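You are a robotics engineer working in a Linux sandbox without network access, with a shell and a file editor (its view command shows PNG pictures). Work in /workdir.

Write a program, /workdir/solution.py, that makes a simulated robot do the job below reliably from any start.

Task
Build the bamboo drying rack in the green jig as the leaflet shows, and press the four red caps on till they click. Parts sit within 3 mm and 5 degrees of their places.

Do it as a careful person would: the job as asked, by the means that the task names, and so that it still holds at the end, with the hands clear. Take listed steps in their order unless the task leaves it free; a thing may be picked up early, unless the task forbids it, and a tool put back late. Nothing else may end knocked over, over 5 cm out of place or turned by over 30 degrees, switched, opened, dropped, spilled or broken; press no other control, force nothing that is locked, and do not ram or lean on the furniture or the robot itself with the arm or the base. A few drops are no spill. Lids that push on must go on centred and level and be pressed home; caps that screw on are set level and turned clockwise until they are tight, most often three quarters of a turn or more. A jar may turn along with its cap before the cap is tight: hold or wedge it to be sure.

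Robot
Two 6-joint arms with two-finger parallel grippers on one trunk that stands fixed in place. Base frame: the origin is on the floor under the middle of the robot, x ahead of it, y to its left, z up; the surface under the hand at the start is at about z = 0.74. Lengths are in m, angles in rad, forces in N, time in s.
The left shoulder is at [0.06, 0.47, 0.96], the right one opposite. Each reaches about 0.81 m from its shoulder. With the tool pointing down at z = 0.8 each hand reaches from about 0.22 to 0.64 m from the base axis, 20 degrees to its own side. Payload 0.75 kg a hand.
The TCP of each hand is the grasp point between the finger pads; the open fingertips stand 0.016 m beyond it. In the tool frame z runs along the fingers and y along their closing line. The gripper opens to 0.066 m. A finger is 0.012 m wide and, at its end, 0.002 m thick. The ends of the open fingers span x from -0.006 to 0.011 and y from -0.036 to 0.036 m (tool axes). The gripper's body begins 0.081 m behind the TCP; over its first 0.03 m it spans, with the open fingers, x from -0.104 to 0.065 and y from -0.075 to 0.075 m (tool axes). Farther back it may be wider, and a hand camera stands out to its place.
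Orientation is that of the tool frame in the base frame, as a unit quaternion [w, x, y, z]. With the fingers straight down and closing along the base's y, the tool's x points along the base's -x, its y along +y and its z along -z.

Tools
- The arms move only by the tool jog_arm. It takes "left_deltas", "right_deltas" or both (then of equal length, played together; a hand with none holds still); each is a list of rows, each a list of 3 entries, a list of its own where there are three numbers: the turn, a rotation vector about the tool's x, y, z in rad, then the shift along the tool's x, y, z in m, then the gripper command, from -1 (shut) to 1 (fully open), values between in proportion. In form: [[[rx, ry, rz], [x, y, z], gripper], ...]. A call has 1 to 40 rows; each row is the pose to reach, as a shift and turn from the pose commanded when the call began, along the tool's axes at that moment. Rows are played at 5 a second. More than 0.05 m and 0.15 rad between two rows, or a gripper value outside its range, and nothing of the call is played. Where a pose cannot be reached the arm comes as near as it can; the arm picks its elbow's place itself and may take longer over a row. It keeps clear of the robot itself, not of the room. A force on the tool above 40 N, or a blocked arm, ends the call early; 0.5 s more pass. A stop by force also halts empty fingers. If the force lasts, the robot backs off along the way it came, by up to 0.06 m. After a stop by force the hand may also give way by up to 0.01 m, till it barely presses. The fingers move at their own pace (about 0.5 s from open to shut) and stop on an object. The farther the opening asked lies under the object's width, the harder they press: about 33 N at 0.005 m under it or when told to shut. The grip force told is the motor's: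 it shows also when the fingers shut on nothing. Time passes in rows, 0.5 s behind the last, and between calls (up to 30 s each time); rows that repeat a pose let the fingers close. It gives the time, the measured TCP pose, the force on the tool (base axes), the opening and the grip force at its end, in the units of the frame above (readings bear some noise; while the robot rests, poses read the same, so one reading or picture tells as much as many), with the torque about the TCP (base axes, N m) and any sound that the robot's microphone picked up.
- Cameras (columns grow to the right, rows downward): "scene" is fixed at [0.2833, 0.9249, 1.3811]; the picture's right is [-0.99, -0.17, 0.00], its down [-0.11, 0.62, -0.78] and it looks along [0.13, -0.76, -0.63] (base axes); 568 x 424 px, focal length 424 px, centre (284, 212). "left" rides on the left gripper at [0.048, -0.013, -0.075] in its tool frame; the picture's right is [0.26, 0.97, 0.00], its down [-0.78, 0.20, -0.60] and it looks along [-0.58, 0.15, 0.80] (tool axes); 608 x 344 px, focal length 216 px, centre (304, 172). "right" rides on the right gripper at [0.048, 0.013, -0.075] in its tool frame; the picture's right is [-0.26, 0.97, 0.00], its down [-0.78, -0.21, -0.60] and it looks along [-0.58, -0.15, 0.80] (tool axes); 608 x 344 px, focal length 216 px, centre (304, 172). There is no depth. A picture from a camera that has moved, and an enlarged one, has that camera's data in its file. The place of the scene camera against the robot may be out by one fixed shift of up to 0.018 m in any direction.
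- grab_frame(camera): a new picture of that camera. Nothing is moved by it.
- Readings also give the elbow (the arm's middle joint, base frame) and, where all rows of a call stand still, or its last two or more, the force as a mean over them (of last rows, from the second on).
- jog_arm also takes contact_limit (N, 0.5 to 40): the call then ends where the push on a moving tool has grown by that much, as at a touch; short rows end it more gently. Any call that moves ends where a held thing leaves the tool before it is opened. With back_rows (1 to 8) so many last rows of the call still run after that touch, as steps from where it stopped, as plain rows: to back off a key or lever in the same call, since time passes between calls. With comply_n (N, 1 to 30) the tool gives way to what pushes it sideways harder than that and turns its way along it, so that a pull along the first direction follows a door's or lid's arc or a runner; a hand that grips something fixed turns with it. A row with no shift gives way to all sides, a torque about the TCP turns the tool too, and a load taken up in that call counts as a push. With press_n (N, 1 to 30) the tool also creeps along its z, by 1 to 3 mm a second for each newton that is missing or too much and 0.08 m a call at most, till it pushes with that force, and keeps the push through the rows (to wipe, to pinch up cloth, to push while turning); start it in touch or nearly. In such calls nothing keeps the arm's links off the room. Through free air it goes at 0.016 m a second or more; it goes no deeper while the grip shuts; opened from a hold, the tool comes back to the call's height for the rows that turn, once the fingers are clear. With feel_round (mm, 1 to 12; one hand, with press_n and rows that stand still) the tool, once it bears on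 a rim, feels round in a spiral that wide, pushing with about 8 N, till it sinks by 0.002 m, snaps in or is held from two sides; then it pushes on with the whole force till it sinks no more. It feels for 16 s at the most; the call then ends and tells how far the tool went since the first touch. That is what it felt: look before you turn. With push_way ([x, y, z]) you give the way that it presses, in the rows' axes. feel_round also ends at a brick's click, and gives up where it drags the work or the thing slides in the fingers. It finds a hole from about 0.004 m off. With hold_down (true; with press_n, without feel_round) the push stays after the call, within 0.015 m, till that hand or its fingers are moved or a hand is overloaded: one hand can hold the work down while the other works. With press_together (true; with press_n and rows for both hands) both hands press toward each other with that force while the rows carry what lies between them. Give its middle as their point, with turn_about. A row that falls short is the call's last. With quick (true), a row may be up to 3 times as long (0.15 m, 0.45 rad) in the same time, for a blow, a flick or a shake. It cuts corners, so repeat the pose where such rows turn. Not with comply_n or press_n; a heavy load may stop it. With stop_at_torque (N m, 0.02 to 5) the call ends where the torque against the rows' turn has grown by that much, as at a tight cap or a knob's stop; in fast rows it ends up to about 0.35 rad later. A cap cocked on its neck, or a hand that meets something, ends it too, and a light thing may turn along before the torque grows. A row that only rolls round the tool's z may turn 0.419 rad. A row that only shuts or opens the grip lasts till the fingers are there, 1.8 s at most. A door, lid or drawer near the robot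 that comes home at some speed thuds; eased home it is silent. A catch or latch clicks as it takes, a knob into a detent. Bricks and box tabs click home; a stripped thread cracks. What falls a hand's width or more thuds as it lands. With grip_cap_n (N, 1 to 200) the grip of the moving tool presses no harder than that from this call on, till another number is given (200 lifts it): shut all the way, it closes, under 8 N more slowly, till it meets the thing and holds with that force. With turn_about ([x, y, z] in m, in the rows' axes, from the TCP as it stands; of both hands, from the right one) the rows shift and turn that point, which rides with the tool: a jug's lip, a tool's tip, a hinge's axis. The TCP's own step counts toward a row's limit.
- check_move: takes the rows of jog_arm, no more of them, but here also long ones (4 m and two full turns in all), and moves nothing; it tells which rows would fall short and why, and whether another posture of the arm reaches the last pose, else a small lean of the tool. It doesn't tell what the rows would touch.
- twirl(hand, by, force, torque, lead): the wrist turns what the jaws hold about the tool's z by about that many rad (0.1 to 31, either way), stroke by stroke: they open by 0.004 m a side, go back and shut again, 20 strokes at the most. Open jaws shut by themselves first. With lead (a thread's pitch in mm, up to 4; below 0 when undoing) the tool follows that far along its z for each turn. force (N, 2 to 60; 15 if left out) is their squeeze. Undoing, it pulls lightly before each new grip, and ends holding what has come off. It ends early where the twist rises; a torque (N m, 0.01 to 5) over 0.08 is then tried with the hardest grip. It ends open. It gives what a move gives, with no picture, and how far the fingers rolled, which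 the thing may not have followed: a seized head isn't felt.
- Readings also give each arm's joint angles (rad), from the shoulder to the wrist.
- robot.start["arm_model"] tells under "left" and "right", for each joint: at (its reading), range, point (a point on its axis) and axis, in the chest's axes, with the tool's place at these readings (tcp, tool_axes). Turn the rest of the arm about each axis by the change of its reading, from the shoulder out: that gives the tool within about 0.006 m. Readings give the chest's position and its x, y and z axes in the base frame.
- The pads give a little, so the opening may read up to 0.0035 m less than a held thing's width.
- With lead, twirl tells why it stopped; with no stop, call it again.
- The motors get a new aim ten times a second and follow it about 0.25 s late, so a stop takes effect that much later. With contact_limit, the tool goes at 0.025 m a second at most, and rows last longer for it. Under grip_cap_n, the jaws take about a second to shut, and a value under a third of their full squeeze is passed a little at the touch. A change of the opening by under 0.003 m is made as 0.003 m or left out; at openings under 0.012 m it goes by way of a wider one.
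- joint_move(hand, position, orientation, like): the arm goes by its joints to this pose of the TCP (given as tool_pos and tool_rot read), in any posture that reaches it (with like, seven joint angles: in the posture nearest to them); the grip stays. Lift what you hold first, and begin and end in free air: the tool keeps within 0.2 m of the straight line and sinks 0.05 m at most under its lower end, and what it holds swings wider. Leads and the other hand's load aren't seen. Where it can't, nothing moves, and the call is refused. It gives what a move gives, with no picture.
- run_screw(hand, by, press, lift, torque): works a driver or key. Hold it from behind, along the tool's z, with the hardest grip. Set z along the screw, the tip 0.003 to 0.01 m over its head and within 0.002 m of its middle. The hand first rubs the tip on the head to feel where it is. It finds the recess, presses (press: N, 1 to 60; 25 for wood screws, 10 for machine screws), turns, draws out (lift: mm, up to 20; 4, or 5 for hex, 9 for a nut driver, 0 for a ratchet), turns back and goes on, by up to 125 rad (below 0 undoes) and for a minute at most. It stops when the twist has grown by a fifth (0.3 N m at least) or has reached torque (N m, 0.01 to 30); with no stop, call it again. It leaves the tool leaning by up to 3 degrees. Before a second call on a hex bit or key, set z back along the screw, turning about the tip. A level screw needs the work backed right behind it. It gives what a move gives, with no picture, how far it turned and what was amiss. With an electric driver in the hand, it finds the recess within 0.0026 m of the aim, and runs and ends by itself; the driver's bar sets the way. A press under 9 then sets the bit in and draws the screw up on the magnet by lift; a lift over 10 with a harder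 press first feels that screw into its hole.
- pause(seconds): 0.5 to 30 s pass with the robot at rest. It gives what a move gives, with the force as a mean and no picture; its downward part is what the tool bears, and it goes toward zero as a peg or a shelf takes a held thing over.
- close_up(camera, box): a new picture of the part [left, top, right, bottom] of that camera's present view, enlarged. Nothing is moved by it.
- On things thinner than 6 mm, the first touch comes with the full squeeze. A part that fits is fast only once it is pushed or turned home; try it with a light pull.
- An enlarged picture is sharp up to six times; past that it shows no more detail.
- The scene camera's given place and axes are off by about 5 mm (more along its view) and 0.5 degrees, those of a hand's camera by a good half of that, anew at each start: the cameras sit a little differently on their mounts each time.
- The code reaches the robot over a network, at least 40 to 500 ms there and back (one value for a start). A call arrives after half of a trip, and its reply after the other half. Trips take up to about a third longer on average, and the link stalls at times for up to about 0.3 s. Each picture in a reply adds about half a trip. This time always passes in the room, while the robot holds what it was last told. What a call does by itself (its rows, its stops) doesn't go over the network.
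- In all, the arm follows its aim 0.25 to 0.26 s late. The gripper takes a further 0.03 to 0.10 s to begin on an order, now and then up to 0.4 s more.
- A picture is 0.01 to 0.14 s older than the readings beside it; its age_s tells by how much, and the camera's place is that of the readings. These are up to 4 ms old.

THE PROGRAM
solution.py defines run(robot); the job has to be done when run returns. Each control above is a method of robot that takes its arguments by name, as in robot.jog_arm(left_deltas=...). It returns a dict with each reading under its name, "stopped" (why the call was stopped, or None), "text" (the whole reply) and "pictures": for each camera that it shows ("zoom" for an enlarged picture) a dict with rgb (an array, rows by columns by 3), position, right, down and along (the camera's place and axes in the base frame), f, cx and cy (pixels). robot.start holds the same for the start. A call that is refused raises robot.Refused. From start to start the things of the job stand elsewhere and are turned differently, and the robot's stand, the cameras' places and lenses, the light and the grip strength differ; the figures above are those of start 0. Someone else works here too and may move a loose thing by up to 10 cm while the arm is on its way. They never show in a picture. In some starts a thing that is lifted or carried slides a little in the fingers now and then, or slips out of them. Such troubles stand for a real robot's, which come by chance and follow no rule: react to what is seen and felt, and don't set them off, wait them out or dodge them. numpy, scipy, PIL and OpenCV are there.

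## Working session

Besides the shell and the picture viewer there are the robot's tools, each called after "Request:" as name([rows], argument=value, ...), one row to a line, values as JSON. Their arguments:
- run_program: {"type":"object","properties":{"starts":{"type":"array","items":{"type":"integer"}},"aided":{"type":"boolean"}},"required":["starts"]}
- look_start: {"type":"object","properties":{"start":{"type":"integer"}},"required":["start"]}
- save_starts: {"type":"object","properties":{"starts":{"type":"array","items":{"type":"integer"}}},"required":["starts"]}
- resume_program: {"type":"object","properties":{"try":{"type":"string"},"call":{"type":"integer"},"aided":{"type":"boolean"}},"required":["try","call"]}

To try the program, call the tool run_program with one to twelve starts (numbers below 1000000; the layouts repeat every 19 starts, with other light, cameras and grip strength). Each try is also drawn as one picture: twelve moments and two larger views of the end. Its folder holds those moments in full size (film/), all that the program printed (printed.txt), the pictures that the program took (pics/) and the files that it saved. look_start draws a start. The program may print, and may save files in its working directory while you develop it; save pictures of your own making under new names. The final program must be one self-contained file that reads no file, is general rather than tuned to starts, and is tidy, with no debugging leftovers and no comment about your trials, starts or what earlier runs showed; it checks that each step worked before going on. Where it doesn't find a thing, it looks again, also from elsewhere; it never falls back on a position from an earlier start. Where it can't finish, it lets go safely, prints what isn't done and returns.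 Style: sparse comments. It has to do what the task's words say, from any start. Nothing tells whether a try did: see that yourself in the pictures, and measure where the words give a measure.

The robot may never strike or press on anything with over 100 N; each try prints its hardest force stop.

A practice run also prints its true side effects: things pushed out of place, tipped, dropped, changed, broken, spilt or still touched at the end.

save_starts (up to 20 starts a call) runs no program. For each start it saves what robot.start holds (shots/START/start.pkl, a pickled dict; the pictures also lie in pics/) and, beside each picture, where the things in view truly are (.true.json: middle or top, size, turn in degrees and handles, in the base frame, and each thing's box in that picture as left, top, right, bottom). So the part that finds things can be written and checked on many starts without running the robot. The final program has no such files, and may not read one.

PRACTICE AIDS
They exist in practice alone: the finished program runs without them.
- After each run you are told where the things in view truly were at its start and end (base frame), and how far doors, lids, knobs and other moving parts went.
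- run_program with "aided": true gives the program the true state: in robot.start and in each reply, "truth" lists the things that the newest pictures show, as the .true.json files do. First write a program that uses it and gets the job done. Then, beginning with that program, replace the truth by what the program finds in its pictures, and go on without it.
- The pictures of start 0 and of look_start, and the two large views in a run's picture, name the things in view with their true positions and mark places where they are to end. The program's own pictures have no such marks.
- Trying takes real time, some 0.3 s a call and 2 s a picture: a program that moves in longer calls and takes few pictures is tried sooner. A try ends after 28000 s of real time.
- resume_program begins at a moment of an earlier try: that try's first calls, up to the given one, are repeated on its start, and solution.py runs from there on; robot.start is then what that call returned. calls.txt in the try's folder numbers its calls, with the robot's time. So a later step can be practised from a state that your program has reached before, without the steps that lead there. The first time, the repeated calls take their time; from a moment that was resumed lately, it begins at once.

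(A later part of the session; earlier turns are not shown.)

```bash
cd /workdir && cat dev/src/a_geom.py dev/src/b_arm.py
```

```text
"""Builds the bamboo drying rack: feet, rails, slats, cover strips, caps."""
from functools import lru_cache

import cv2
import numpy as np
from numpy.linalg import norm
from scipy.optimize import least_squares

MM = 1e-3
DEG = np.pi / 180
DOWN = np.diag([-1.0, 1.0, -1.0])
HANDS = ("left", "right")


class Trouble(Exception):
    """A step could not be done."""


# ---------------------------------------------------------------- geometry

def rot(v):
    return cv2.Rodrigues(np.asarray(v, float))[0]


def rotvec(R):
    s = np.array([R[2, 1] - R[1, 2], R[0, 2] - R[2, 0], R[1, 0] - R[0, 1]]) / 2
    angle = np.arctan2(norm(s), (np.trace(R) - 1) / 2)
    if angle > 3:
        return cv2.Rodrigues(np.ascontiguousarray(R))[0].ravel()
    return s / np.sinc(angle / np.pi)


def rx(a):
    return rot([a, 0, 0])


def ry(a):
    return rot([0, a, 0])


def rz(a):
    return rot([0, 0, a])


def pose(R=None, p=(0, 0, 0)):
    T = np.eye(4)
    T[:3, 3] = p
    if R is not None:
        T[:3, :3] = R
    return T


def shift(x=0.0, y=0.0, z=0.0):
    return pose(None, (x, y, z))


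def twist(v):
    return pose(rot(v[3:]), v[:3])


def untwist(T):
    return np.r_[T[:3, 3], rotvec(T[:3, :3])]


def inv(T):
    return pose(T[:3, :3].T, -T[:3, :3].T @ T[:3, 3])


def apply(T, P):
    return np.asarray(P) @ T[:3, :3].T + T[:3, 3]


def square(R):
    u, _, v = np.linalg.svd(R)
    return u @ v


def quat_matrix(q):
    v = np.array(q[1:], float)
    return rot(v / max(norm(v), 1e-12) * 2 * np.arctan2(norm(v), q[0]))


def heading(T):
    return np.arctan2(T[1, 0], T[0, 0])


def wrap(a):
    return (a + np.pi) % (2 * np.pi) - np.pi


def unit(v):
    return v / (norm(v, axis=-1, keepdims=True) + 1e-12)


# ---------------------------------------------------------------- arms

JOINTS = [0, 1, 3, 4, 5, 6]
OPEN = 0.066
# Joint offsets, sag per joint torque, camera mount: expected value and spread.
CAL_MEAN = np.r_[np.zeros(6), np.array([0.02, 0.02, 0.1, 0.15]) * DEG, np.zeros(6)]
CAL_SPREAD = np.r_[np.array([0.7, 0.7, 0.7, 2, 2.5, 5]) * DEG, np.array([0.04, 0.04, 0.2, 0.2]) * DEG,
                   [3 * MM] * 3, [0.35 * DEG] * 3]


class Arm:
    """One arm. Poses are true ones: the readings, corrected by the calibration."""

    def __init__(self, robot, hand):
        start = robot.start
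        model = start["arm_model"][hand]
        chest = pose(np.array(start["chest axes"]).T, start["chest position"])
        self.robot, self.hand = robot, hand
        self.side = 1 if hand == "left" else -1
        self.q0 = np.array(model["at"])[JOINTS]
        self.limits = np.array(model["range"])[JOINTS]
        self.points = apply(chest, np.array(model["point"])[JOINTS])
        self.axes = unit(np.array(model["axis"])[JOINTS] @ chest[:3, :3].T)
        self.tool0 = pose(square(chest[:3, :3] @ np.array(model["tool_axes"]).T), apply(chest, model["tcp"]))
        self.shoulder = self.points[1]
        self.wrist = apply(inv(self.tool0), self.points[4])
        self.span = norm(self.points[2] - self.points[1]) + norm(self.points[4] - self.points[2])
        self.mount = inv(self.tool0) @ camera_pose(start["pictures"][hand])
        self.cal = CAL_MEAN.copy()
        self.opening = OPEN
        self.heard = ""
        self.read(start)
        self.command = self.fk(self.q)

    def chain(self, q):
        T, points, axes = np.eye(4), [], []
        for point, axis, angle in zip(self.points, self.axes, q - self.q0):
            points.append(T[:3, :3] @ point + T[:3, 3])
            axes.append(T[:3, :3] @ axis)
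            R = rot(axis * angle)
            T = T @ pose(R, point - R @ point)
        return T @ self.tool0, np.array(points), np.array(axes)

    def fk(self, q):
        return self.chain(q)[0]

    def linearise(self, q, goal):
        T, points, axes = self.chain(q)
        J = np.vstack([np.cross(axes, T[:3, 3] - points).T, axes.T])
        return J, np.r_[goal[:3, 3] - T[:3, 3], rotvec(goal[:3, :3] @ T[:3, :3].T)]

    def solve(self, goal, q):
        for _ in range(30):
            J, e = self.linearise(q, goal)
            if np.abs(e).max() < 1e-6:
                break
            step = np.linalg.solve(J.T @ J + 1e-6 * np.eye(6), J.T @ e)
            q = q + step * min(1, 0.4 / np.abs(step).max())
        return q, np.abs(e).max() < 1e-4

    def stretch(self, T):
        return norm(apply(T, self.wrist) - self.shoulder)

    def posture(self, T):
        """Joint angles with the elbow up and the wrist bent down, or None."""
        if not 0.2 < self.stretch(T) < self.span - 0.008:
            return None
        w, w0 = apply(T, self.wrist) - self.shoulder, self.points[4] - self.shoulder
        swing = wrap(np.arctan2(w[1], w[0]) - np.arctan2(w0[1], w0[0]))
        q = self.q0.copy()
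        q[0] += swing * self.axes[0, 2]
        q[5] = wrap(q[5] + (heading(T) - heading(self.tool0) - swing) * np.sign(self.axes[5, 2]))
        q, found = self.solve(T, q)
        q[5] = wrap(q[5])
        inside = (q > self.limits[:, 0] + 0.12).all() and (q < self.limits[:, 1] - 0.12).all()
        return q if found and inside and q[4] > 0.3 and abs(q[3]) < 1.45 and q[2] > 0.3 else None

    def load(self, q):
        """Rough gravity torque on the four joints that sag."""
        T, points, axes = self.chain(q)
        torque = np.zeros(6)
        for at, weight, last in (((points[1] + points[2]) / 2, 7.8, 2), ((points[2] + points[4]) / 2, 6.9, 3),
                                 ((points[4] + T[:3, 3]) / 2, 8.8, 6)):
            torque[:last] += (axes * np.cross(at - points, [0, 0, -weight])).sum(1)[:last]
        return torque[1:5]

    def bend(self, load, cal):
        return cal[:6] + np.r_[0, cal[6:10] * load, 0]

    def true_tool(self, q):
        return self.fk(q + self.bend(self.load(q), self.cal))

    def lens(self, cal=None):
        return self.mount @ twist((self.cal if cal is None else cal)[10:])

    @property
    def tool(self):
        return self.true_tool(self.q)

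    def read(self, reply):
        h = self.hand
        q = np.array(reply[h + "_joint angles"])[JOINTS]
        J, e = self.linearise(q, pose(quat_matrix(reply[h + "_tool_rot"]), reply[h + "_tool_pos"]))
        w = np.repeat([1e-4, 7e-4], 3) ** -2
        self.q = q + np.linalg.solve(J.T @ (J * w[:, None]) + np.eye(6) / 8e-4 ** 2, J.T @ (w * e))
        self.gap = reply[h + "_finger_gap"]
        self.force = np.array(reply[h + "_wrist_force"])
        self.heard += " ".join(line for line in reply["text"].splitlines() if line.startswith(("sound", "heard")))

    def play(self, path, **options):
        """Plays motor poses as rows; returns why the robot stopped early, if it did."""
        for i in range(0, len(path), 40):
            grip = float(np.clip(2 * self.opening / OPEN - 1, -1, 1))
            steps = [untwist(inv(self.command) @ T).round(7) for T in path[i:i + 40]]
            rows = [[s[3:].tolist(), s[:3].tolist(), grip] for s in steps]
            reply = self.robot.jog_arm(**{self.hand + "_deltas": rows}, **options)
            self.read(reply)
            trace("jog", self, reply)
            if reply["stopped"]:
                self.command = self.fk(self.q)
                return reply["stopped"]
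            self.command = self.command @ twist(steps[-1])
        return None

    def motor_pose(self, T):
        q = self.posture(T)
        if q is None:
            raise Trouble("a pose is out of reach")
        q = q - self.bend(self.load(q), self.cal)
        return self.fk(q), q

    def route(self, goals, pace):
        """Rows through the goals, swinging round the shoulder and keeping the tilt."""
        path, A, qa = [], self.command, self.q
        for goal in goals:
            B, qb = self.motor_pose(goal)
            a, b = A[:3, 3] - self.shoulder, B[:3, 3] - self.shoulder
            swing = wrap(np.arctan2(b[1], b[0]) - np.arctan2(a[1], a[0]))
            spin = (qb - qa)[[0, 5]] @ np.sign(self.axes[[0, 5], 2])
            spin += wrap(heading(B) - heading(A) - spin)
            rest = rotvec(rz(-spin) @ B[:3, :3] @ A[:3, :3].T)
            straight = rz(-swing) @ b - a
            length = norm(straight) + abs(swing) * max(norm(a), norm(b))
            n = int(np.ceil(max(length / pace, (abs(spin) + norm(rest)) / min(0.12, 5 * pace), 1e-3)))
            for t in np.arange(1, n + 1) / n:
                path.append(pose(rz(t * spin) @ rot(t * rest) @ A[:3, :3],
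                                 self.shoulder + rz(t * swing) @ (a + t * straight)))
            A, qa = B, qb
        return path

    def move(self, *goals, pace=0.03):
        path = self.route(goals, pace)
        return self.play(path + path[-1:])

    def nudge(self, step, turn=(0, 0, 0), rows=1):
        A = self.command
        return self.play([pose(rot(np.multiply(turn, t)) @ A[:3, :3], A[:3, 3] + np.multiply(step, t))
                          for t in np.arange(1, rows + 1) / rows])

    def set_fingers(self, opening, **options):
        self.opening = opening
        return self.play([self.command] * 3, **options)

    def picture(self, box=None):
        if box is None:
            reply = self.robot.grab_frame(camera=self.hand)
        else:
            reply = self.robot.close_up(camera=self.hand, box=[int(v) for v in box])
        return View(next(iter(reply["pictures"].values())), self)
```

```bash
cd /workdir && cat dev/src/c_shapes.py dev/src/d_colour.py dev/src/e_vision.py
```

```text
# ---------------------------------------------------------------- shapes

TABLE, PLATE, WALL, FOOT, DOWEL, RAIL, SLAT, COVER, CAP, FINGER, OTHER = range(11)
HALF_WIDTH = 0.012
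DOWEL_X, HOLE_X, NOTCH_PITCH = 0.075, 0.122, 0.042
PLATE_HEIGHT = 0.012


def box(xs, ys, zs, material):
    lo, hi = np.sort(np.array([xs, ys, zs]) * MM, axis=1).T
    return lo, hi, material


def circle(x, radius, z, n=24):
    a = np.arange(n) * 2 * np.pi / n
    out = np.c_[np.cos(a), np.sin(a), 0 * a]
    return out * radius + [x, 0, z], np.cross([0, 0, 1], out)


class Shape:
    """Boxes and upright pins (x, radius, bottom, top, round end, material); the origin is under the middle."""

    def __init__(self, name, boxes=(), pins=(), holes=(), nodes=(), step=3 * MM):
        self.name, self.pins = name, pins
        self.lo, self.hi, self.materials = (np.array([b[k] for b in boxes]) for k in range(3))
        if boxes:
            self.length, self.height = 2 * self.hi[:, 0].max(), self.hi[:, 2].max()
            self.material = boxes[0][2]
        else:
            self.length, self.height, self.material = 2 * pins[0][1], pins[0][3], pins[0][5]
        edges = [self.box_edge(lo, hi, axis, a, b, step)
                 for lo, hi, _ in boxes for axis in range(3) for a in (0, 1) for b in (0, 1)]
        edges += [circle(x, r, z, 40) for x, r, z0, z1, blunt, _ in pins if not blunt for z in (z0, z1)]
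        self.edges = [np.vstack(e) for e in zip(*edges)]
        across = np.linspace(-9 * MM, 9 * MM, 10)
        self.holes = [circle(x, 4.8 * MM, self.height) for x in holes]
        self.nodes = [(np.c_[x + 0 * across, across, self.height + 0 * across], np.tile([0.0, 1, 0], (10, 1)))
                      for x in nodes]

    @staticmethod
    def box_edge(lo, hi, axis, a, b, step):
        size = hi[axis] - lo[axis]
        n = max(2, int(size / (step if size > 0.03 else step / 1.5)))
        P = np.empty((n, 3))
        P[:, axis] = lo[axis] + size * (np.arange(n) + 0.5) / n
        P[:, (axis + 1) % 3] = (lo, hi)[a][(axis + 1) % 3]
        P[:, (axis + 2) % 3] = (lo, hi)[b][(axis + 2) % 3]
        return P, np.tile(np.eye(3)[axis], (n, 1))

    def outline(self, eye):
        """Edge points with their directions, as seen from the eye."""
        edges = [self.edges]
        for x, r, z0, z1, blunt, _ in self.pins:
            top = z1 - r * blunt
            to_eye = eye - [x, 0, top]
            slant = np.arccos(min(1, r / norm(to_eye[:2])))
            z = np.linspace(z0 + MM, top - MM, 14)
            for a in np.arctan2(to_eye[1], to_eye[0]) + np.array([-slant, slant]):
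                edges.append((np.c_[x + r * np.cos(a) + 0 * z, r * np.sin(a) + 0 * z, z],
                              np.tile([0.0, 0, 1], (len(z), 1))))
            if blunt:
                side = unit(np.cross([0, 0, 1], to_eye))
                up = unit(np.cross(to_eye, side))
                a = np.linspace(0.2, np.pi - 0.2, 9)[:, None]
                edges.append(([x, 0, top] + r * (side * np.cos(a) + up * np.sin(a)), up * np.cos(a) - side * np.sin(a)))
        return [np.vstack(e) for e in zip(*edges)]

    def cast(self, eye, rays):
        """Depth and material of the first hit of each ray."""
        depths, materials = [], list(self.materials)
        with np.errstate(divide="ignore", invalid="ignore"):
            if materials:
                a, b = (self.lo - eye) / rays[:, None], (self.hi - eye) / rays[:, None]
                near, far = np.minimum(a, b).max(2), np.maximum(a, b).min(2)
                depths = list(np.where((far >= near) & (near > 0), near, np.inf).T)
            for x, r, z0, z1, blunt, material in self.pins:
                o = eye - [x, 0, z1 - r * blunt]
                a, b = ball_span(o[:2], rays[:, :2], r)
                c, d = (z0 - eye[2]) / rays[:, 2], -o[2] / rays[:, 2]
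                near, far = np.maximum(a, np.minimum(c, d)), np.minimum(b, np.maximum(c, d))
                depth = np.where((far >= near) & (near > 0), near, np.inf)
                if blunt:
                    near = ball_span(o, rays, r)[0]
                    depth = np.minimum(depth, np.where(near > 0, near, np.inf))
                depths.append(depth)
                materials.append(material)
        depths = np.array(depths)
        return depths.min(0), np.array(materials)[depths.argmin(0)]

    def distance(self, P):
        """Signed distance of each point to the shape."""
        gaps = []
        if len(self.materials):
            d = np.maximum(self.lo - P[:, None], P[:, None] - self.hi)
            gaps = list((norm(np.maximum(d, 0), axis=2) + np.minimum(d.max(2), 0)).T)
        for x, r, z0, z1, _, _ in self.pins:
            d = np.c_[np.hypot(P[:, 0] - x, P[:, 1]) - r, np.maximum(z0 - P[:, 2], P[:, 2] - z1)]
            gaps.append(norm(np.maximum(d, 0), axis=1) + np.minimum(d.max(1), 0))
        return np.min(gaps, axis=0)


def ball_span(origin, rays, radius):
    a, b = (rays * rays).sum(1), rays @ origin
    root = np.sqrt(b * b - a * (origin @ origin - radius ** 2))
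    return (-b - root) / a, (-b + root) / a


def jig_shape():
    boxes = [box((-114.7, 114.7), (-154.7, 154.7), (-12, 0), PLATE)]
    for s in (-1, 1):
        for y in (-122, 122):
            boxes.append(box((s * 100.8, s * 106.8), (y - 18.8, y + 18.8), (0, 6), WALL))
            boxes += [box((s * 45, s * 100.8), (y + t * 12.8, y + t * 18.8), (0, 6), WALL) for t in (-1, 1)]
    return Shape("jig", boxes, step=4 * MM)


def rail_shape():
    edges = [-140] + [42 * k + s * 12.8 for k in range(-2, 3) for s in (-1, 1)] + [140]
    teeth = [box(edges[i:i + 2], (-12, 12), (8, 16), RAIL) for i in range(0, 12, 2)]
    return Shape("rail", [box((-140, 140), (-12, 12), (0, 8), RAIL)] + teeth, holes=(-HOLE_X, HOLE_X))


JIG = jig_shape()
SHAPES = {
    "foot": Shape("foot", [box((-100, 100), (-12, 12), (0, 18), FOOT)],
                  [(x, 0.004, 0.018, 0.054, 1, DOWEL) for x in (-DOWEL_X, DOWEL_X)]),
    "rail": rail_shape(),
    "slat": Shape("slat", [box((-100, 100), (-12, 12), (0, 8), SLAT)], nodes=(-0.035, 0.035)),
    "cover": Shape("cover", [box((-140, 140), (-12, 12), (0, 8), COVER)], holes=(-HOLE_X, HOLE_X), nodes=(-0.06, 0.06)),
    "cap": Shape("cap", pins=[(0, 0.0095, 0, 0.018, 0, CAP)]),
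}
COUNTS = {"foot": 2, "rail": 2, "slat": 5, "cover": 2, "cap": 4}

# Hulls of a finger's blade and knuckle in the tool frame, y counted from its pad.
FINGER_HULLS = [np.array(hull) * MM for hull in (
    [(s * x, y, z) for s in (-1, 1) for x, y, z in ((6, 0, 16), (6, 2.5, 16), (15, 24, -24), (18, 1.5, -50))],
    [(x, y, z) for y in (2, 34) for x, z in ((-19, -48), (-22, -62), (14, -24), (21, -30), (26, -42), (24, -62))])]


def likeness(rgb, tint):
    c = rgb.astype(np.float32) + 6
    g = (c[..., 1] - c[..., 0]) / (c[..., 1] + c[..., 0])
    p = np.zeros(rgb.shape[:-1] + (11,), np.float32)
    p[..., PLATE] = np.clip(g / 0.05 + 0.3, 0, 1) * ((c[..., 1] - c[..., 2]) / (c[..., 1] + c[..., 2]) > 0.02) * (c[..., 2] > 0.62 * c[..., 1])
    p[..., FINGER] = (1 - p[..., PLATE]) * (g > -0.045)
    p[..., TABLE] = p[..., WALL] = 1 - p[..., PLATE] - p[..., FINGER]
    return p


# ---------------------------------------------------------------- pictures

def camera_pose(picture):
    return pose(square(np.array([picture["right"], picture["down"], picture["along"]]).T), picture["position"])


class View:
    """A picture with its camera's true pose and the pixels that the fingers leave free."""

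    def __init__(self, picture, arm=None):
        self.rgb, self.arm = np.asarray(picture["rgb"]), arm
        self.f, self.centre = picture["f"], np.array([picture["cx"], picture["cy"]]) - 0.5
        self.size = np.array(self.rgb.shape[1::-1])
        self.T = camera_pose(picture)
        self.free = np.ones(self.rgb.shape[:2], np.uint8)
        if arm:
            self.q = arm.solve(self.T @ inv(arm.mount), arm.q)[0]
            self.load, self.gap = arm.load(self.q), arm.gap
            self.update()
        trace("view", self)

    def tool(self, cal=None):
        return self.arm.fk(self.q + self.arm.bend(self.load, self.arm.cal if cal is None else cal))

    def update(self):
        self.T = self.tool() @ self.arm.lens()
        self.free[:] = 1
        for side in (-1, 1):
            for hull in FINGER_HULLS:
                X = apply(inv(self.arm.lens()), (hull + [0, self.gap / 2, 0]) * [1, side, 1])
                outline = cv2.convexHull(self.pixels(X).astype(np.int32))
                cv2.fillConvexPoly(self.free, outline, 0)
                cv2.polylines(self.free, [outline], True, 0, int(2 + self.f / 70))

    @property
    def tint(self):
        return self.arm.tint if self.arm else None

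    def pixels(self, X):
        return self.f * X[..., :2] / np.maximum(X[..., 2:], 1e-3) + self.centre

    def project(self, P):
        return self.pixels(apply(inv(self.T), P))

    def rays(self, uv):
        return np.c_[(uv - self.centre) / self.f, np.ones(len(uv))] @ self.T[:3, :3].T

    def clear(self, uv):
        inside = ((uv >= 1) & (uv < self.size - 2)).all(-1)
        ij = np.where(inside[..., None], uv + 0.5, 0).astype(int)
        return inside & (self.free[ij[..., 1], ij[..., 0]] > 0)

    def colours(self, uv):
        return cv2.remap(self.rgb, uv.astype(np.float32), None, cv2.INTER_LINEAR,
                         borderMode=cv2.BORDER_REPLICATE).astype(np.float32)

    def cast(self, uv, things):
        rays = self.rays(uv)
        depth, material = np.full(len(uv), np.inf), np.full(len(uv), TABLE)
        for shape, T in things:
            d, m = shape.cast(apply(inv(T), self.T[:3, 3]), rays @ T[:3, :3])
            material = np.where(d < depth, m, material)
            depth = np.minimum(d, depth)
        return depth, material


def visible(view, P, D, T, things):
    """Those edge points that show in the view, with their pixels and the normals there."""
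    X = apply(inv(view.T) @ T, P)
    uv = view.pixels(X)
    keep = np.flatnonzero((X[:, 2] > 0.02) & view.clear(uv))
    keep = keep[view.cast(uv[keep], things)[0] > X[keep, 2] - 0.6 * MM]
    along = unit(view.project(apply(T, P[keep] + 1e-4 * D[keep])) - uv[keep])
    return P[keep], uv[keep], along[:, ::-1] * [-1, 1], view.f / X[keep, 2]


def profiles(view, uv, normal, reach):
    s = np.arange(-reach - 3, reach + 3.01, 0.5)
    grid = uv[:, None] + normal[:, None] * s[:, None]
    along = normal[:, None, ::-1] * [-1, 1]
    return s[6:-6], sum(view.colours(grid + k * along) for k in (-1, 0, 1)) / 3, view.clear(grid)


def peaks(s, score, strength, least):
    """Where each row of the score is highest, refined on the strength."""
    rows = np.arange(len(score))
    crest = np.zeros(score.shape, bool)
    crest[:, 1:-1] = (strength[:, 1:-1] >= strength[:, :-2]) & (strength[:, 1:-1] >= strength[:, 2:])
    score = score * crest
    j = np.clip((score * np.exp(-0.5 * (s / s[-1]) ** 2)).argmax(1), 1, len(s) - 2)
    a, b, c = (strength[rows, j + k] for k in (-1, 0, 1))
    return s[j] + 0.25 * np.clip((a - c) / (a - 2 * b + c - 1e-6), -2, 2), score[rows, j] > least


def find_edges(view, shape, T, others, reach):
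    """Matches the outline and marks of the shape with the picture: points, pixels, normals, points tried."""
    things = [(shape, T)] + others
    found, tried = [], 0
    P, uv, normal, scale = visible(view, *shape.outline(apply(inv(T), view.T[:3, 3])), T, things)
    if len(P):
        (_, m0), (d1, m1), (d2, m2), (_, m3) = (view.cast(uv + normal * s, things) for s in (-2.5, -0.25, 0.25, 2.5))
        own = np.r_[shape.materials, [pin[5] for pin in shape.pins]]
        flip = np.isin(m2, own) & (~np.isin(m1, own) | np.isin(m2, (PLATE, DOWEL)))
        inner, normal = np.where(flip, m2, m1), np.where(flip[:, None], -normal, normal)
        keep = (m0 == m1) & (m2 == m3) & (m1 != m2) & view.clear(uv + 3 * normal) & view.clear(uv - 3 * normal)
        P, uv, normal, inner = P[keep], uv[keep], normal[keep], inner[keep]
    if len(P):
        s, colour, clear = profiles(view, uv, normal, int(np.clip(reach * np.median(scale), 3, 45)))
        like = likeness(colour, view.tint)
        mine = np.take_along_axis(like, inner[:, None, None], 2)[..., 0]
        slope = norm(colour[:, 8:-4] - colour[:, 4:-8], axis=2) / (norm(colour[:, 6:-6], axis=2) + 30)
        fits = mine[:, 1:-11] * (1 - mine[:, 11:-1] - like[:, 11:-1, FINGER]) * clear[:, 1:-11] * clear[:, 11:-1]
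        at, good = peaks(s, np.sqrt(slope) * fits * (fits > 0.15), slope, 0.04)
        found.append((P[good], (uv + normal * at[:, None])[good], normal[good]))
        tried += len(P)
    for marks, is_hole in ((shape.holes, True), (shape.nodes, False)):
        for mark in marks if reach < 6 * MM else ():
            P, uv, normal, scale = visible(view, *mark, T, things)
            if len(P) < 5 or scale.min() < 1200:
                continue
            if is_hole:
                middle = view.project(apply(T, mark[0].mean(0)))
                normal = normal * np.sign(((uv - middle) * normal).sum(1))[:, None]
            s, colour, clear = profiles(view, uv, normal, int(np.clip(reach * np.median(scale), 3, 20)))
            light = np.log(colour[..., 1] + 10)
            if is_hole:
                strength = light[:, 8:-4] - light[:, 4:-8]
                strength = strength * colour[:, 6:-6, 1] / colour[..., 1].max(1, keepdims=True).clip(1)
            else:
                light = cv2.GaussianBlur(light, (0, 0), max(0.8, np.median(scale) * 0.8 * MM), sigmaY=0.01)
                strength = np.minimum(light[:, :-12], light[:, 12:]) - light[:, 6:-6]
            at, good = peaks(s, strength * clear[:, 6:-6], strength, 0.08 if is_hole else 0.025)
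            found.append((P[good], (uv + normal * at[:, None])[good], normal[good]))
    if not found:
        return np.zeros((0, 3)), np.zeros((0, 2)), np.zeros((0, 2)), 0
    return *(np.vstack(column) for column in zip(*found)), tried


class Fit:
    """The pose of a shape that best explains some views, given a guess and its spread along the shape's axes."""

    def __init__(self, shape, guess, views, spread, others=(), reaches=(6, 3, 1.5, 1), start=None):
        prior = np.diag(np.asarray(spread, float) ** -2)
        self.T = guess if start is None else start
        for reach in np.array(reaches) * MM:
            matches = [find_edges(view, shape, self.T, list(others), reach) for view in views]
            for step in range(5):
                H, g = prior.copy(), -prior @ untwist(inv(guess) @ self.T)
                self.information, self.support = np.zeros((6, 6)), 0
                for view, (P, uv, normal, _) in zip(views, matches):
                    M = inv(view.T) @ self.T
                    X = apply(M, P)
                    miss = ((uv - view.pixels(X)) * normal).sum(1)
                    scale = view.f / X[:, 2]
                    push = np.c_[normal, -(normal * X[:, :2]).sum(1) / X[:, 2]] * scale[:, None] @ M[:3, :3]
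                    J = np.c_[push, np.cross(P, push)]
                    noise = np.hypot(0.4, 0.15 * MM * scale)
                    width = np.maximum(1.5 * noise, reach * scale * 0.55 ** (step + 1))
                    w = 1 / (1 + (miss / width) ** 2) ** 2 / noise ** 2 / (1 + len(P) / 40)
                    self.information += J.T @ (J * w[:, None])
                    g += J.T @ (w * miss)
                    self.support += (np.abs(miss) < 2.5 * noise).sum()
                self.T = self.T @ twist(np.linalg.solve(H + self.information, g))
        self.tried = sum(m[3] for m in matches)
        self.share = min(1, self.support / max(self.tried, 1))
        self.spread = np.sqrt(np.diag(np.linalg.inv(prior + self.information)))
        trace("fit", self, shape, views, matches)


class Chart:
    """What the views show on a level plane: the likeness to each material, cell by cell."""

    def __init__(self, corner, size, z, cell):
        self.corner, self.cell = np.array(corner), cell
        i, j = np.mgrid[:int(size[0] / cell), :int(size[1] / cell)]
        self.points = np.dstack([corner[0] + i * cell, corner[1] + j * cell, z + 0 * i])
        self.sum = np.zeros(i.shape + (OTHER + 1,), np.float32)
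        self.weight = np.zeros(i.shape, np.float32)

    def add(self, view):
        X = apply(inv(view.T), self.points)
        uv = view.pixels(X)
        seen = view.clear(uv) & (X[..., 2] > 0.02)
        sight = view.T[:3, 3] - self.points[seen]
        steep = np.clip(sight[:, 2] / norm(sight, axis=1), 0, 1)
        like = likeness(view.colours(uv)[seen], view.tint)
        weight = (np.minimum(view.f / X[seen, 2] / 500, 2) * steep ** 2) ** 2 * (1 - 0.9 * like[:, FINGER])
        self.sum[seen] += like * weight[:, None]
        self.weight[seen] += weight

    def evidence(self, *materials):
        return (2 * self.sum[..., list(materials)].sum(2) - self.weight) / (self.weight + 0.01)

    def rectangles(self, evidence, length, width, rim, turns):
        """For each cell, the best match with a rectangle that has a rim of something else, and its heading."""
        n = int((np.hypot(length, width) / 2 + rim) / self.cell) + 2
        x, y = np.mgrid[-n:n + 1, -n:n + 1] * self.cell
        best, turned = np.full(evidence.shape, -9.0), np.zeros(evidence.shape)
        for a in turns:
            out = np.maximum(np.abs(x * np.cos(a) + y * np.sin(a)) - length / 2,
                             np.abs(y * np.cos(a) - x * np.sin(a)) - width / 2)
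            inside, around = out < 0, (out > rim / 4) & (out < rim)
            kernel = (inside / inside.sum() - around / around.sum()).astype(np.float32) / 2
            score = cv2.filter2D(evidence, -1, kernel, borderType=cv2.BORDER_CONSTANT)
            turned[score > best] = a
            best = np.maximum(best, score)
        return best, turned
```

```bash
cd /workdir && cat dev/src/f_calib.py dev/collect.py; cat dev/mont.py
```

```text
# ---------------------------------------------------------------- looking

FREE_SPREAD = np.r_[[0.03] * 3, [0.1] * 3]


def tool_turn(yaw, lean=0.0, roll=0.0):
    """Fingers down, leaning toward the heading yaw; the hand's camera looks that way too."""
    return rz(yaw) @ rx(roll) @ ry(-lean) @ DOWN


class Eyes:
    """Finds the jig, calibrates both arms on it and chooses where to look from."""

    def __init__(self, robot):
        self.robot = robot
        self.arms = {hand: Arm(robot, hand) for hand in HANDS}
        self.table = 0.74
        self.jig = None
        self.sightings = []
        for arm in self.arms.values():
            arm.tint = None

    def other(self, arm):
        return self.arms["right" if arm.hand == "left" else "left"]

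    def park(self, arm):
        spot = arm.shoulder + [0.24, arm.side * 0.02, 0.1]
        if norm(arm.tool[:3, 3] - spot) > 0.04:
            self.travel(arm, pose(DOWN, spot), self.table + 0.16)

    def travel(self, arm, goal, height, pace=0.035):
        """Moves to the goal, no lower than the height on the way."""
        here, goals = arm.tool, []
        if norm(goal[:2, 3] - here[:2, 3]) > 0.03 or norm(rotvec(goal[:3, :3] @ here[:3, :3].T)) > 0.3:
            for T in (here, goal):
                above = shift(z=height - T[2, 3]) @ T
                if T[2, 3] < height - 0.005 and arm.posture(above) is not None:
                    goals.append(above)
        return arm.move(*goals, goal, pace=pace)

    def viewpoint(self, arm, target, yaw, lean, distance, sight=(-0.33, 0, 0.94)):
        """The tool pose from which the camera sees the target in that direction, or None."""
        R = tool_turn(yaw, lean)
        T = pose(R, target - R @ (unit(np.array(sight)) * distance + arm.mount[:3, 3]))
        behind = self.jig is not None and T[0, 3] > self.jig[0, 3] + 0.16
        if T[2, 3] < self.table + 0.11 or T[0, 3] < 0.2 or behind or arm.side * T[1, 3] < -0.12:
            return None
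        return T if arm.posture(T) is not None and arm.stretch(T) < arm.span - 0.02 else None

    def frame(self, arm, points, margin=14):
        """A picture enlarged on the points."""
        first = self.robot.start["pictures"][arm.hand]
        size = np.array(first["rgb"].shape[1::-1])
        X = apply(inv(arm.tool @ arm.lens()), points)
        X = X[X[:, 2] > 0.02]
        if not len(X):
            return arm.picture()
        uv = first["f"] * X[:, :2] / X[:, 2:] + [first["cx"], first["cy"]]
        lo, hi = np.clip(uv.min(0) - margin, 0, size), np.clip(uv.max(0) + margin, 0, size)
        share = max(((hi - lo) / size).max(), 0.2)
        if share > 0.9:
            return arm.picture()
        lo = np.clip((lo + hi - share * size) / 2, 0, size * (1 - share))
        return arm.picture(np.r_[lo, lo + share * size])

    def spot_jig(self, views):
        chart = Chart((0.0, -0.9), (1.0, 1.8), self.table + PLATE_HEIGHT, 0.005)
        for view in views:
            chart.add(view)
        score, turned = chart.rectangles(chart.evidence(PLATE), 0.23, 0.31, 0.03, np.arange(-90, 90, 3) * DEG)
        at = np.unravel_index(score.argmax(), score.shape)
        return pose(rz(turned[at]), chart.points[at]) if score[at] > 0.25 else None

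    def find_jig(self):
        for arm in self.arms.values():
            self.park(arm)
        scene = View(next(iter(self.robot.grab_frame(camera="scene")["pictures"].values())))
        self.jig = self.spot_jig([scene])
        for arm in self.arms.values():
            for y in (0.1, 0.35):
                if self.jig is None:
                    self.travel(arm, pose(DOWN, (0.3, arm.side * y, self.table + 0.33)), self.table + 0.2)
                    self.jig = self.spot_jig([arm.picture()])
            self.park(arm)
        if self.jig is None:
            raise Trouble("the green jig was not found")

    def sight_jig(self, view, guess, reaches):
        fit = Fit(JIG, guess, [view], FREE_SPREAD, reaches=reaches)
        if fit.share < 0.6 or fit.support < 100:
            return None
        floor = np.diag(np.r_[[0.15 * MM] * 3, [0.03 * DEG] * 3] ** 2)
        spread = np.linalg.inv(fit.information + np.diag(FREE_SPREAD ** -2)) + floor
        return view, inv(view.T) @ fit.T, np.linalg.cholesky(np.linalg.inv(spread)).T

    def adjust(self):
        """Solves for the jig's pose and both arms' errors from all sightings."""
        arms = list(self.arms.values())

        def unpack(v):
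            cals = {arm.hand: CAL_MEAN + CAL_SPREAD * v[4 + 16 * i:20 + 16 * i] for i, arm in enumerate(arms)}
            return pose(rz(v[3] / 100), v[:3] / 100), cals

        def misses(v):
            jig, cals = unpack(v)
            out = [v[4:]]
            for view, seen, weight in self.sightings:
                cal = cals[view.arm.hand]
                e = weight @ untwist(inv(jig) @ view.tool(cal) @ view.arm.lens(cal) @ seen)
                out.append(e * (1 + e @ e / 25) ** -0.25)
            return np.concatenate(out)

        v = np.concatenate([100 * self.jig[:3, 3], [100 * heading(self.jig)]]
                           + [(arm.cal - CAL_MEAN) / CAL_SPREAD for arm in arms])
        result = least_squares(misses, v, max_nfev=8, ftol=1e-3)
        self.jig, cals = unpack(result.x)
        for arm in arms:
            arm.cal = cals[arm.hand]
        self.table = self.jig[2, 3] - PLATE_HEIGHT
        trace("adjust", self, result)

    def calibration_poses(self, arm, count):
        random = np.random.default_rng(0)
        options = []
        for _ in range(1500):
            yaw, lean = -arm.side * random.uniform(-0.6, 2.0), random.uniform(-0.45, 0.6)
            target = apply(self.jig, np.r_[random.uniform(-0.04, 0.04, 2), 0])
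            T = self.viewpoint(arm, target, yaw, lean, random.uniform(0.22, 0.55), (-0.42, random.uniform(-0.1, 0.1), 0.9))
            if T is not None:
                options.append((T, arm.posture(T) * [2, 1.5, 1.5, 1.5, 1, 0.7], norm(T[:3, 3] - target)))
            if len(options) == 120:
                break
        if not options:
            raise Trouble("the jig is out of sight")
        chosen = [min(options, key=lambda o: abs(o[2] - 0.3) + norm(rotvec(o[0][:3, :3] @ DOWN)) / 5)]
        while len(chosen) < count:
            chosen.append(max(options, key=lambda o: min(norm(o[1] - c[1]) for c in chosen) / (0.15 + o[2])))
        tour = [chosen.pop(0)]
        while chosen:
            tour.append(chosen.pop(int(np.argmin([norm(c[1] - tour[-1][1]) for c in chosen]))))
        return [T for T, _, _ in tour]

    def calibrate(self):
        corners = np.array([(x, y, 0) for x in (-0.115, 0.115) for y in (-0.155, 0.155)])
        views = []
        for arm in sorted(self.arms.values(), key=lambda a: norm(a.shoulder - self.jig[:3, 3])):
            seen = 0
            for T in self.calibration_poses(arm, 12):
                self.travel(arm, T, self.table + 0.12)
                view = self.frame(arm, apply(self.jig, corners), 14 if seen > 1 else 45)
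                views.append(view)
                sighting = self.sight_jig(view, self.jig, (12, 6, 3, 1.5)) if seen else None
                if sighting is None:
                    guess = self.spot_jig([view])
                    sighting = None if guess is None else self.sight_jig(view, guess, (25, 15, 8, 4, 2, 1.5))
                if sighting:
                    self.sightings.append(sighting)
                    seen += 1
                    if seen in (1, 2, 4, 7):
                        self.adjust()
            if seen < 4:
                raise Trouble(f"the {arm.hand} camera could not make out the jig")
            self.park(arm)
        self.adjust()
        for view in views:
            view.update()
        self.sightings = [s for s in (self.sight_jig(view, self.jig, (3, 1.5)) for view in views) if s]
        self.adjust()
        for view in views:
            view.update()
        return views


import pickle, time
LOG=[]
def trace(kind,*a):
    if kind=='view': LOG.append(a[0])
    if kind=='jog' and a[1]['stopped']: print('STOP',a[1]['stopped'])
    if kind=='fit' and a[1] is JIG and False: print('fit',a[0].support,a[0].tried)
    if kind=='adjust':
        e,r=a; n=len(e.sightings)
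        if n>18: print('adjust',n,'cost %.0f'%r.cost,'jig',(e.jig[:3,3]*1e3).round(1),round(heading(e.jig)/DEG,2),np.linalg.norm(r.fun[32:].reshape(-1,6),axis=1).round(1))
def run(robot):
    np.set_printoptions(precision=4,suppress=True,linewidth=200)
    t0=time.process_time()
    e=Eyes(robot); e.find_jig(); print('rough',e.jig[:3,3])
    e.calibrate()
    for a in e.arms.values(): print(a.hand,(a.cal[:10]/DEG).round(2),(a.cal[10:13]*1e3).round(1),(a.cal[13:]/DEG).round(2))
    truth={}
    def note(r):
        for t in r.get('truth',[]): truth[(t['name'],tuple(np.round(t['centre'],2)))]=t
    note(robot.start)
    jx,jy=e.jig[:2,3]; n0=len(LOG)
    for arm in e.arms.values():
        ys=[y for y in jy+np.arange(-0.45,0.5,0.18) if arm.side*y>0]
        for y in ys:
            for x,leans in((jx+0.0,(-0.25,0,0.2)),(jx+0.2,(0,0.2,0.4))):
                T=next((T for lean in leans for yaw in(0,-0.3*arm.side,-0.6*arm.side) if (T:=e.viewpoint(arm,np.array([x,y,e.table]),yaw,lean,0.36,(-0.45,0,0.9))) is not None),None)
                if T is None: print('no view',x,y); continue
                e.travel(arm,T,e.table+0.12)
                r=robot.grab_frame(camera=arm.hand); note(r); View(r['pictures'][arm.hand],arm)
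                if x>jx+0.1: arm.picture([152,40,456,212])
        e.park(arm)
    print('cpu',time.process_time()-t0)
    pickle.dump(dict(jig=e.jig,n0=n0,truth=list(truth.values()),views=[dict(rgb=v.rgb,f=v.f,centre=v.centre,T=v.T,free=v.free,hand=v.arm.hand if v.arm else None) for v in LOG]),open('views.pkl','wb'))
import sys
from PIL import Image, ImageDraw
def mont(fs,out,cols=3,scale=1.0):
    ims=[Image.open(f).convert('RGB') for f in fs]
    W=int(max(i.size[0] for i in ims)*scale);H=int(max(i.size[1] for i in ims)*scale)
    rows=(len(ims)+cols-1)//cols
    o=Image.new('RGB',(W*min(cols,len(ims)),H*rows))
    for j,(im,f) in enumerate(zip(ims,fs)):
        if scale!=1: im=im.resize((int(im.size[0]*scale),int(im.size[1]*scale)),Image.LANCZOS)
        ImageDraw.Draw(im).text((3,3),f.split('/')[-1][:-4],fill=(0,255,255))
        o.paste(im,((j%cols)*W,(j//cols)*H))
    o.save(out)
if __name__=='__main__':
    mont(sys.argv[3:],'/workdir/pics/a.png',int(sys.argv[1]),float(sys.argv[2]))
```

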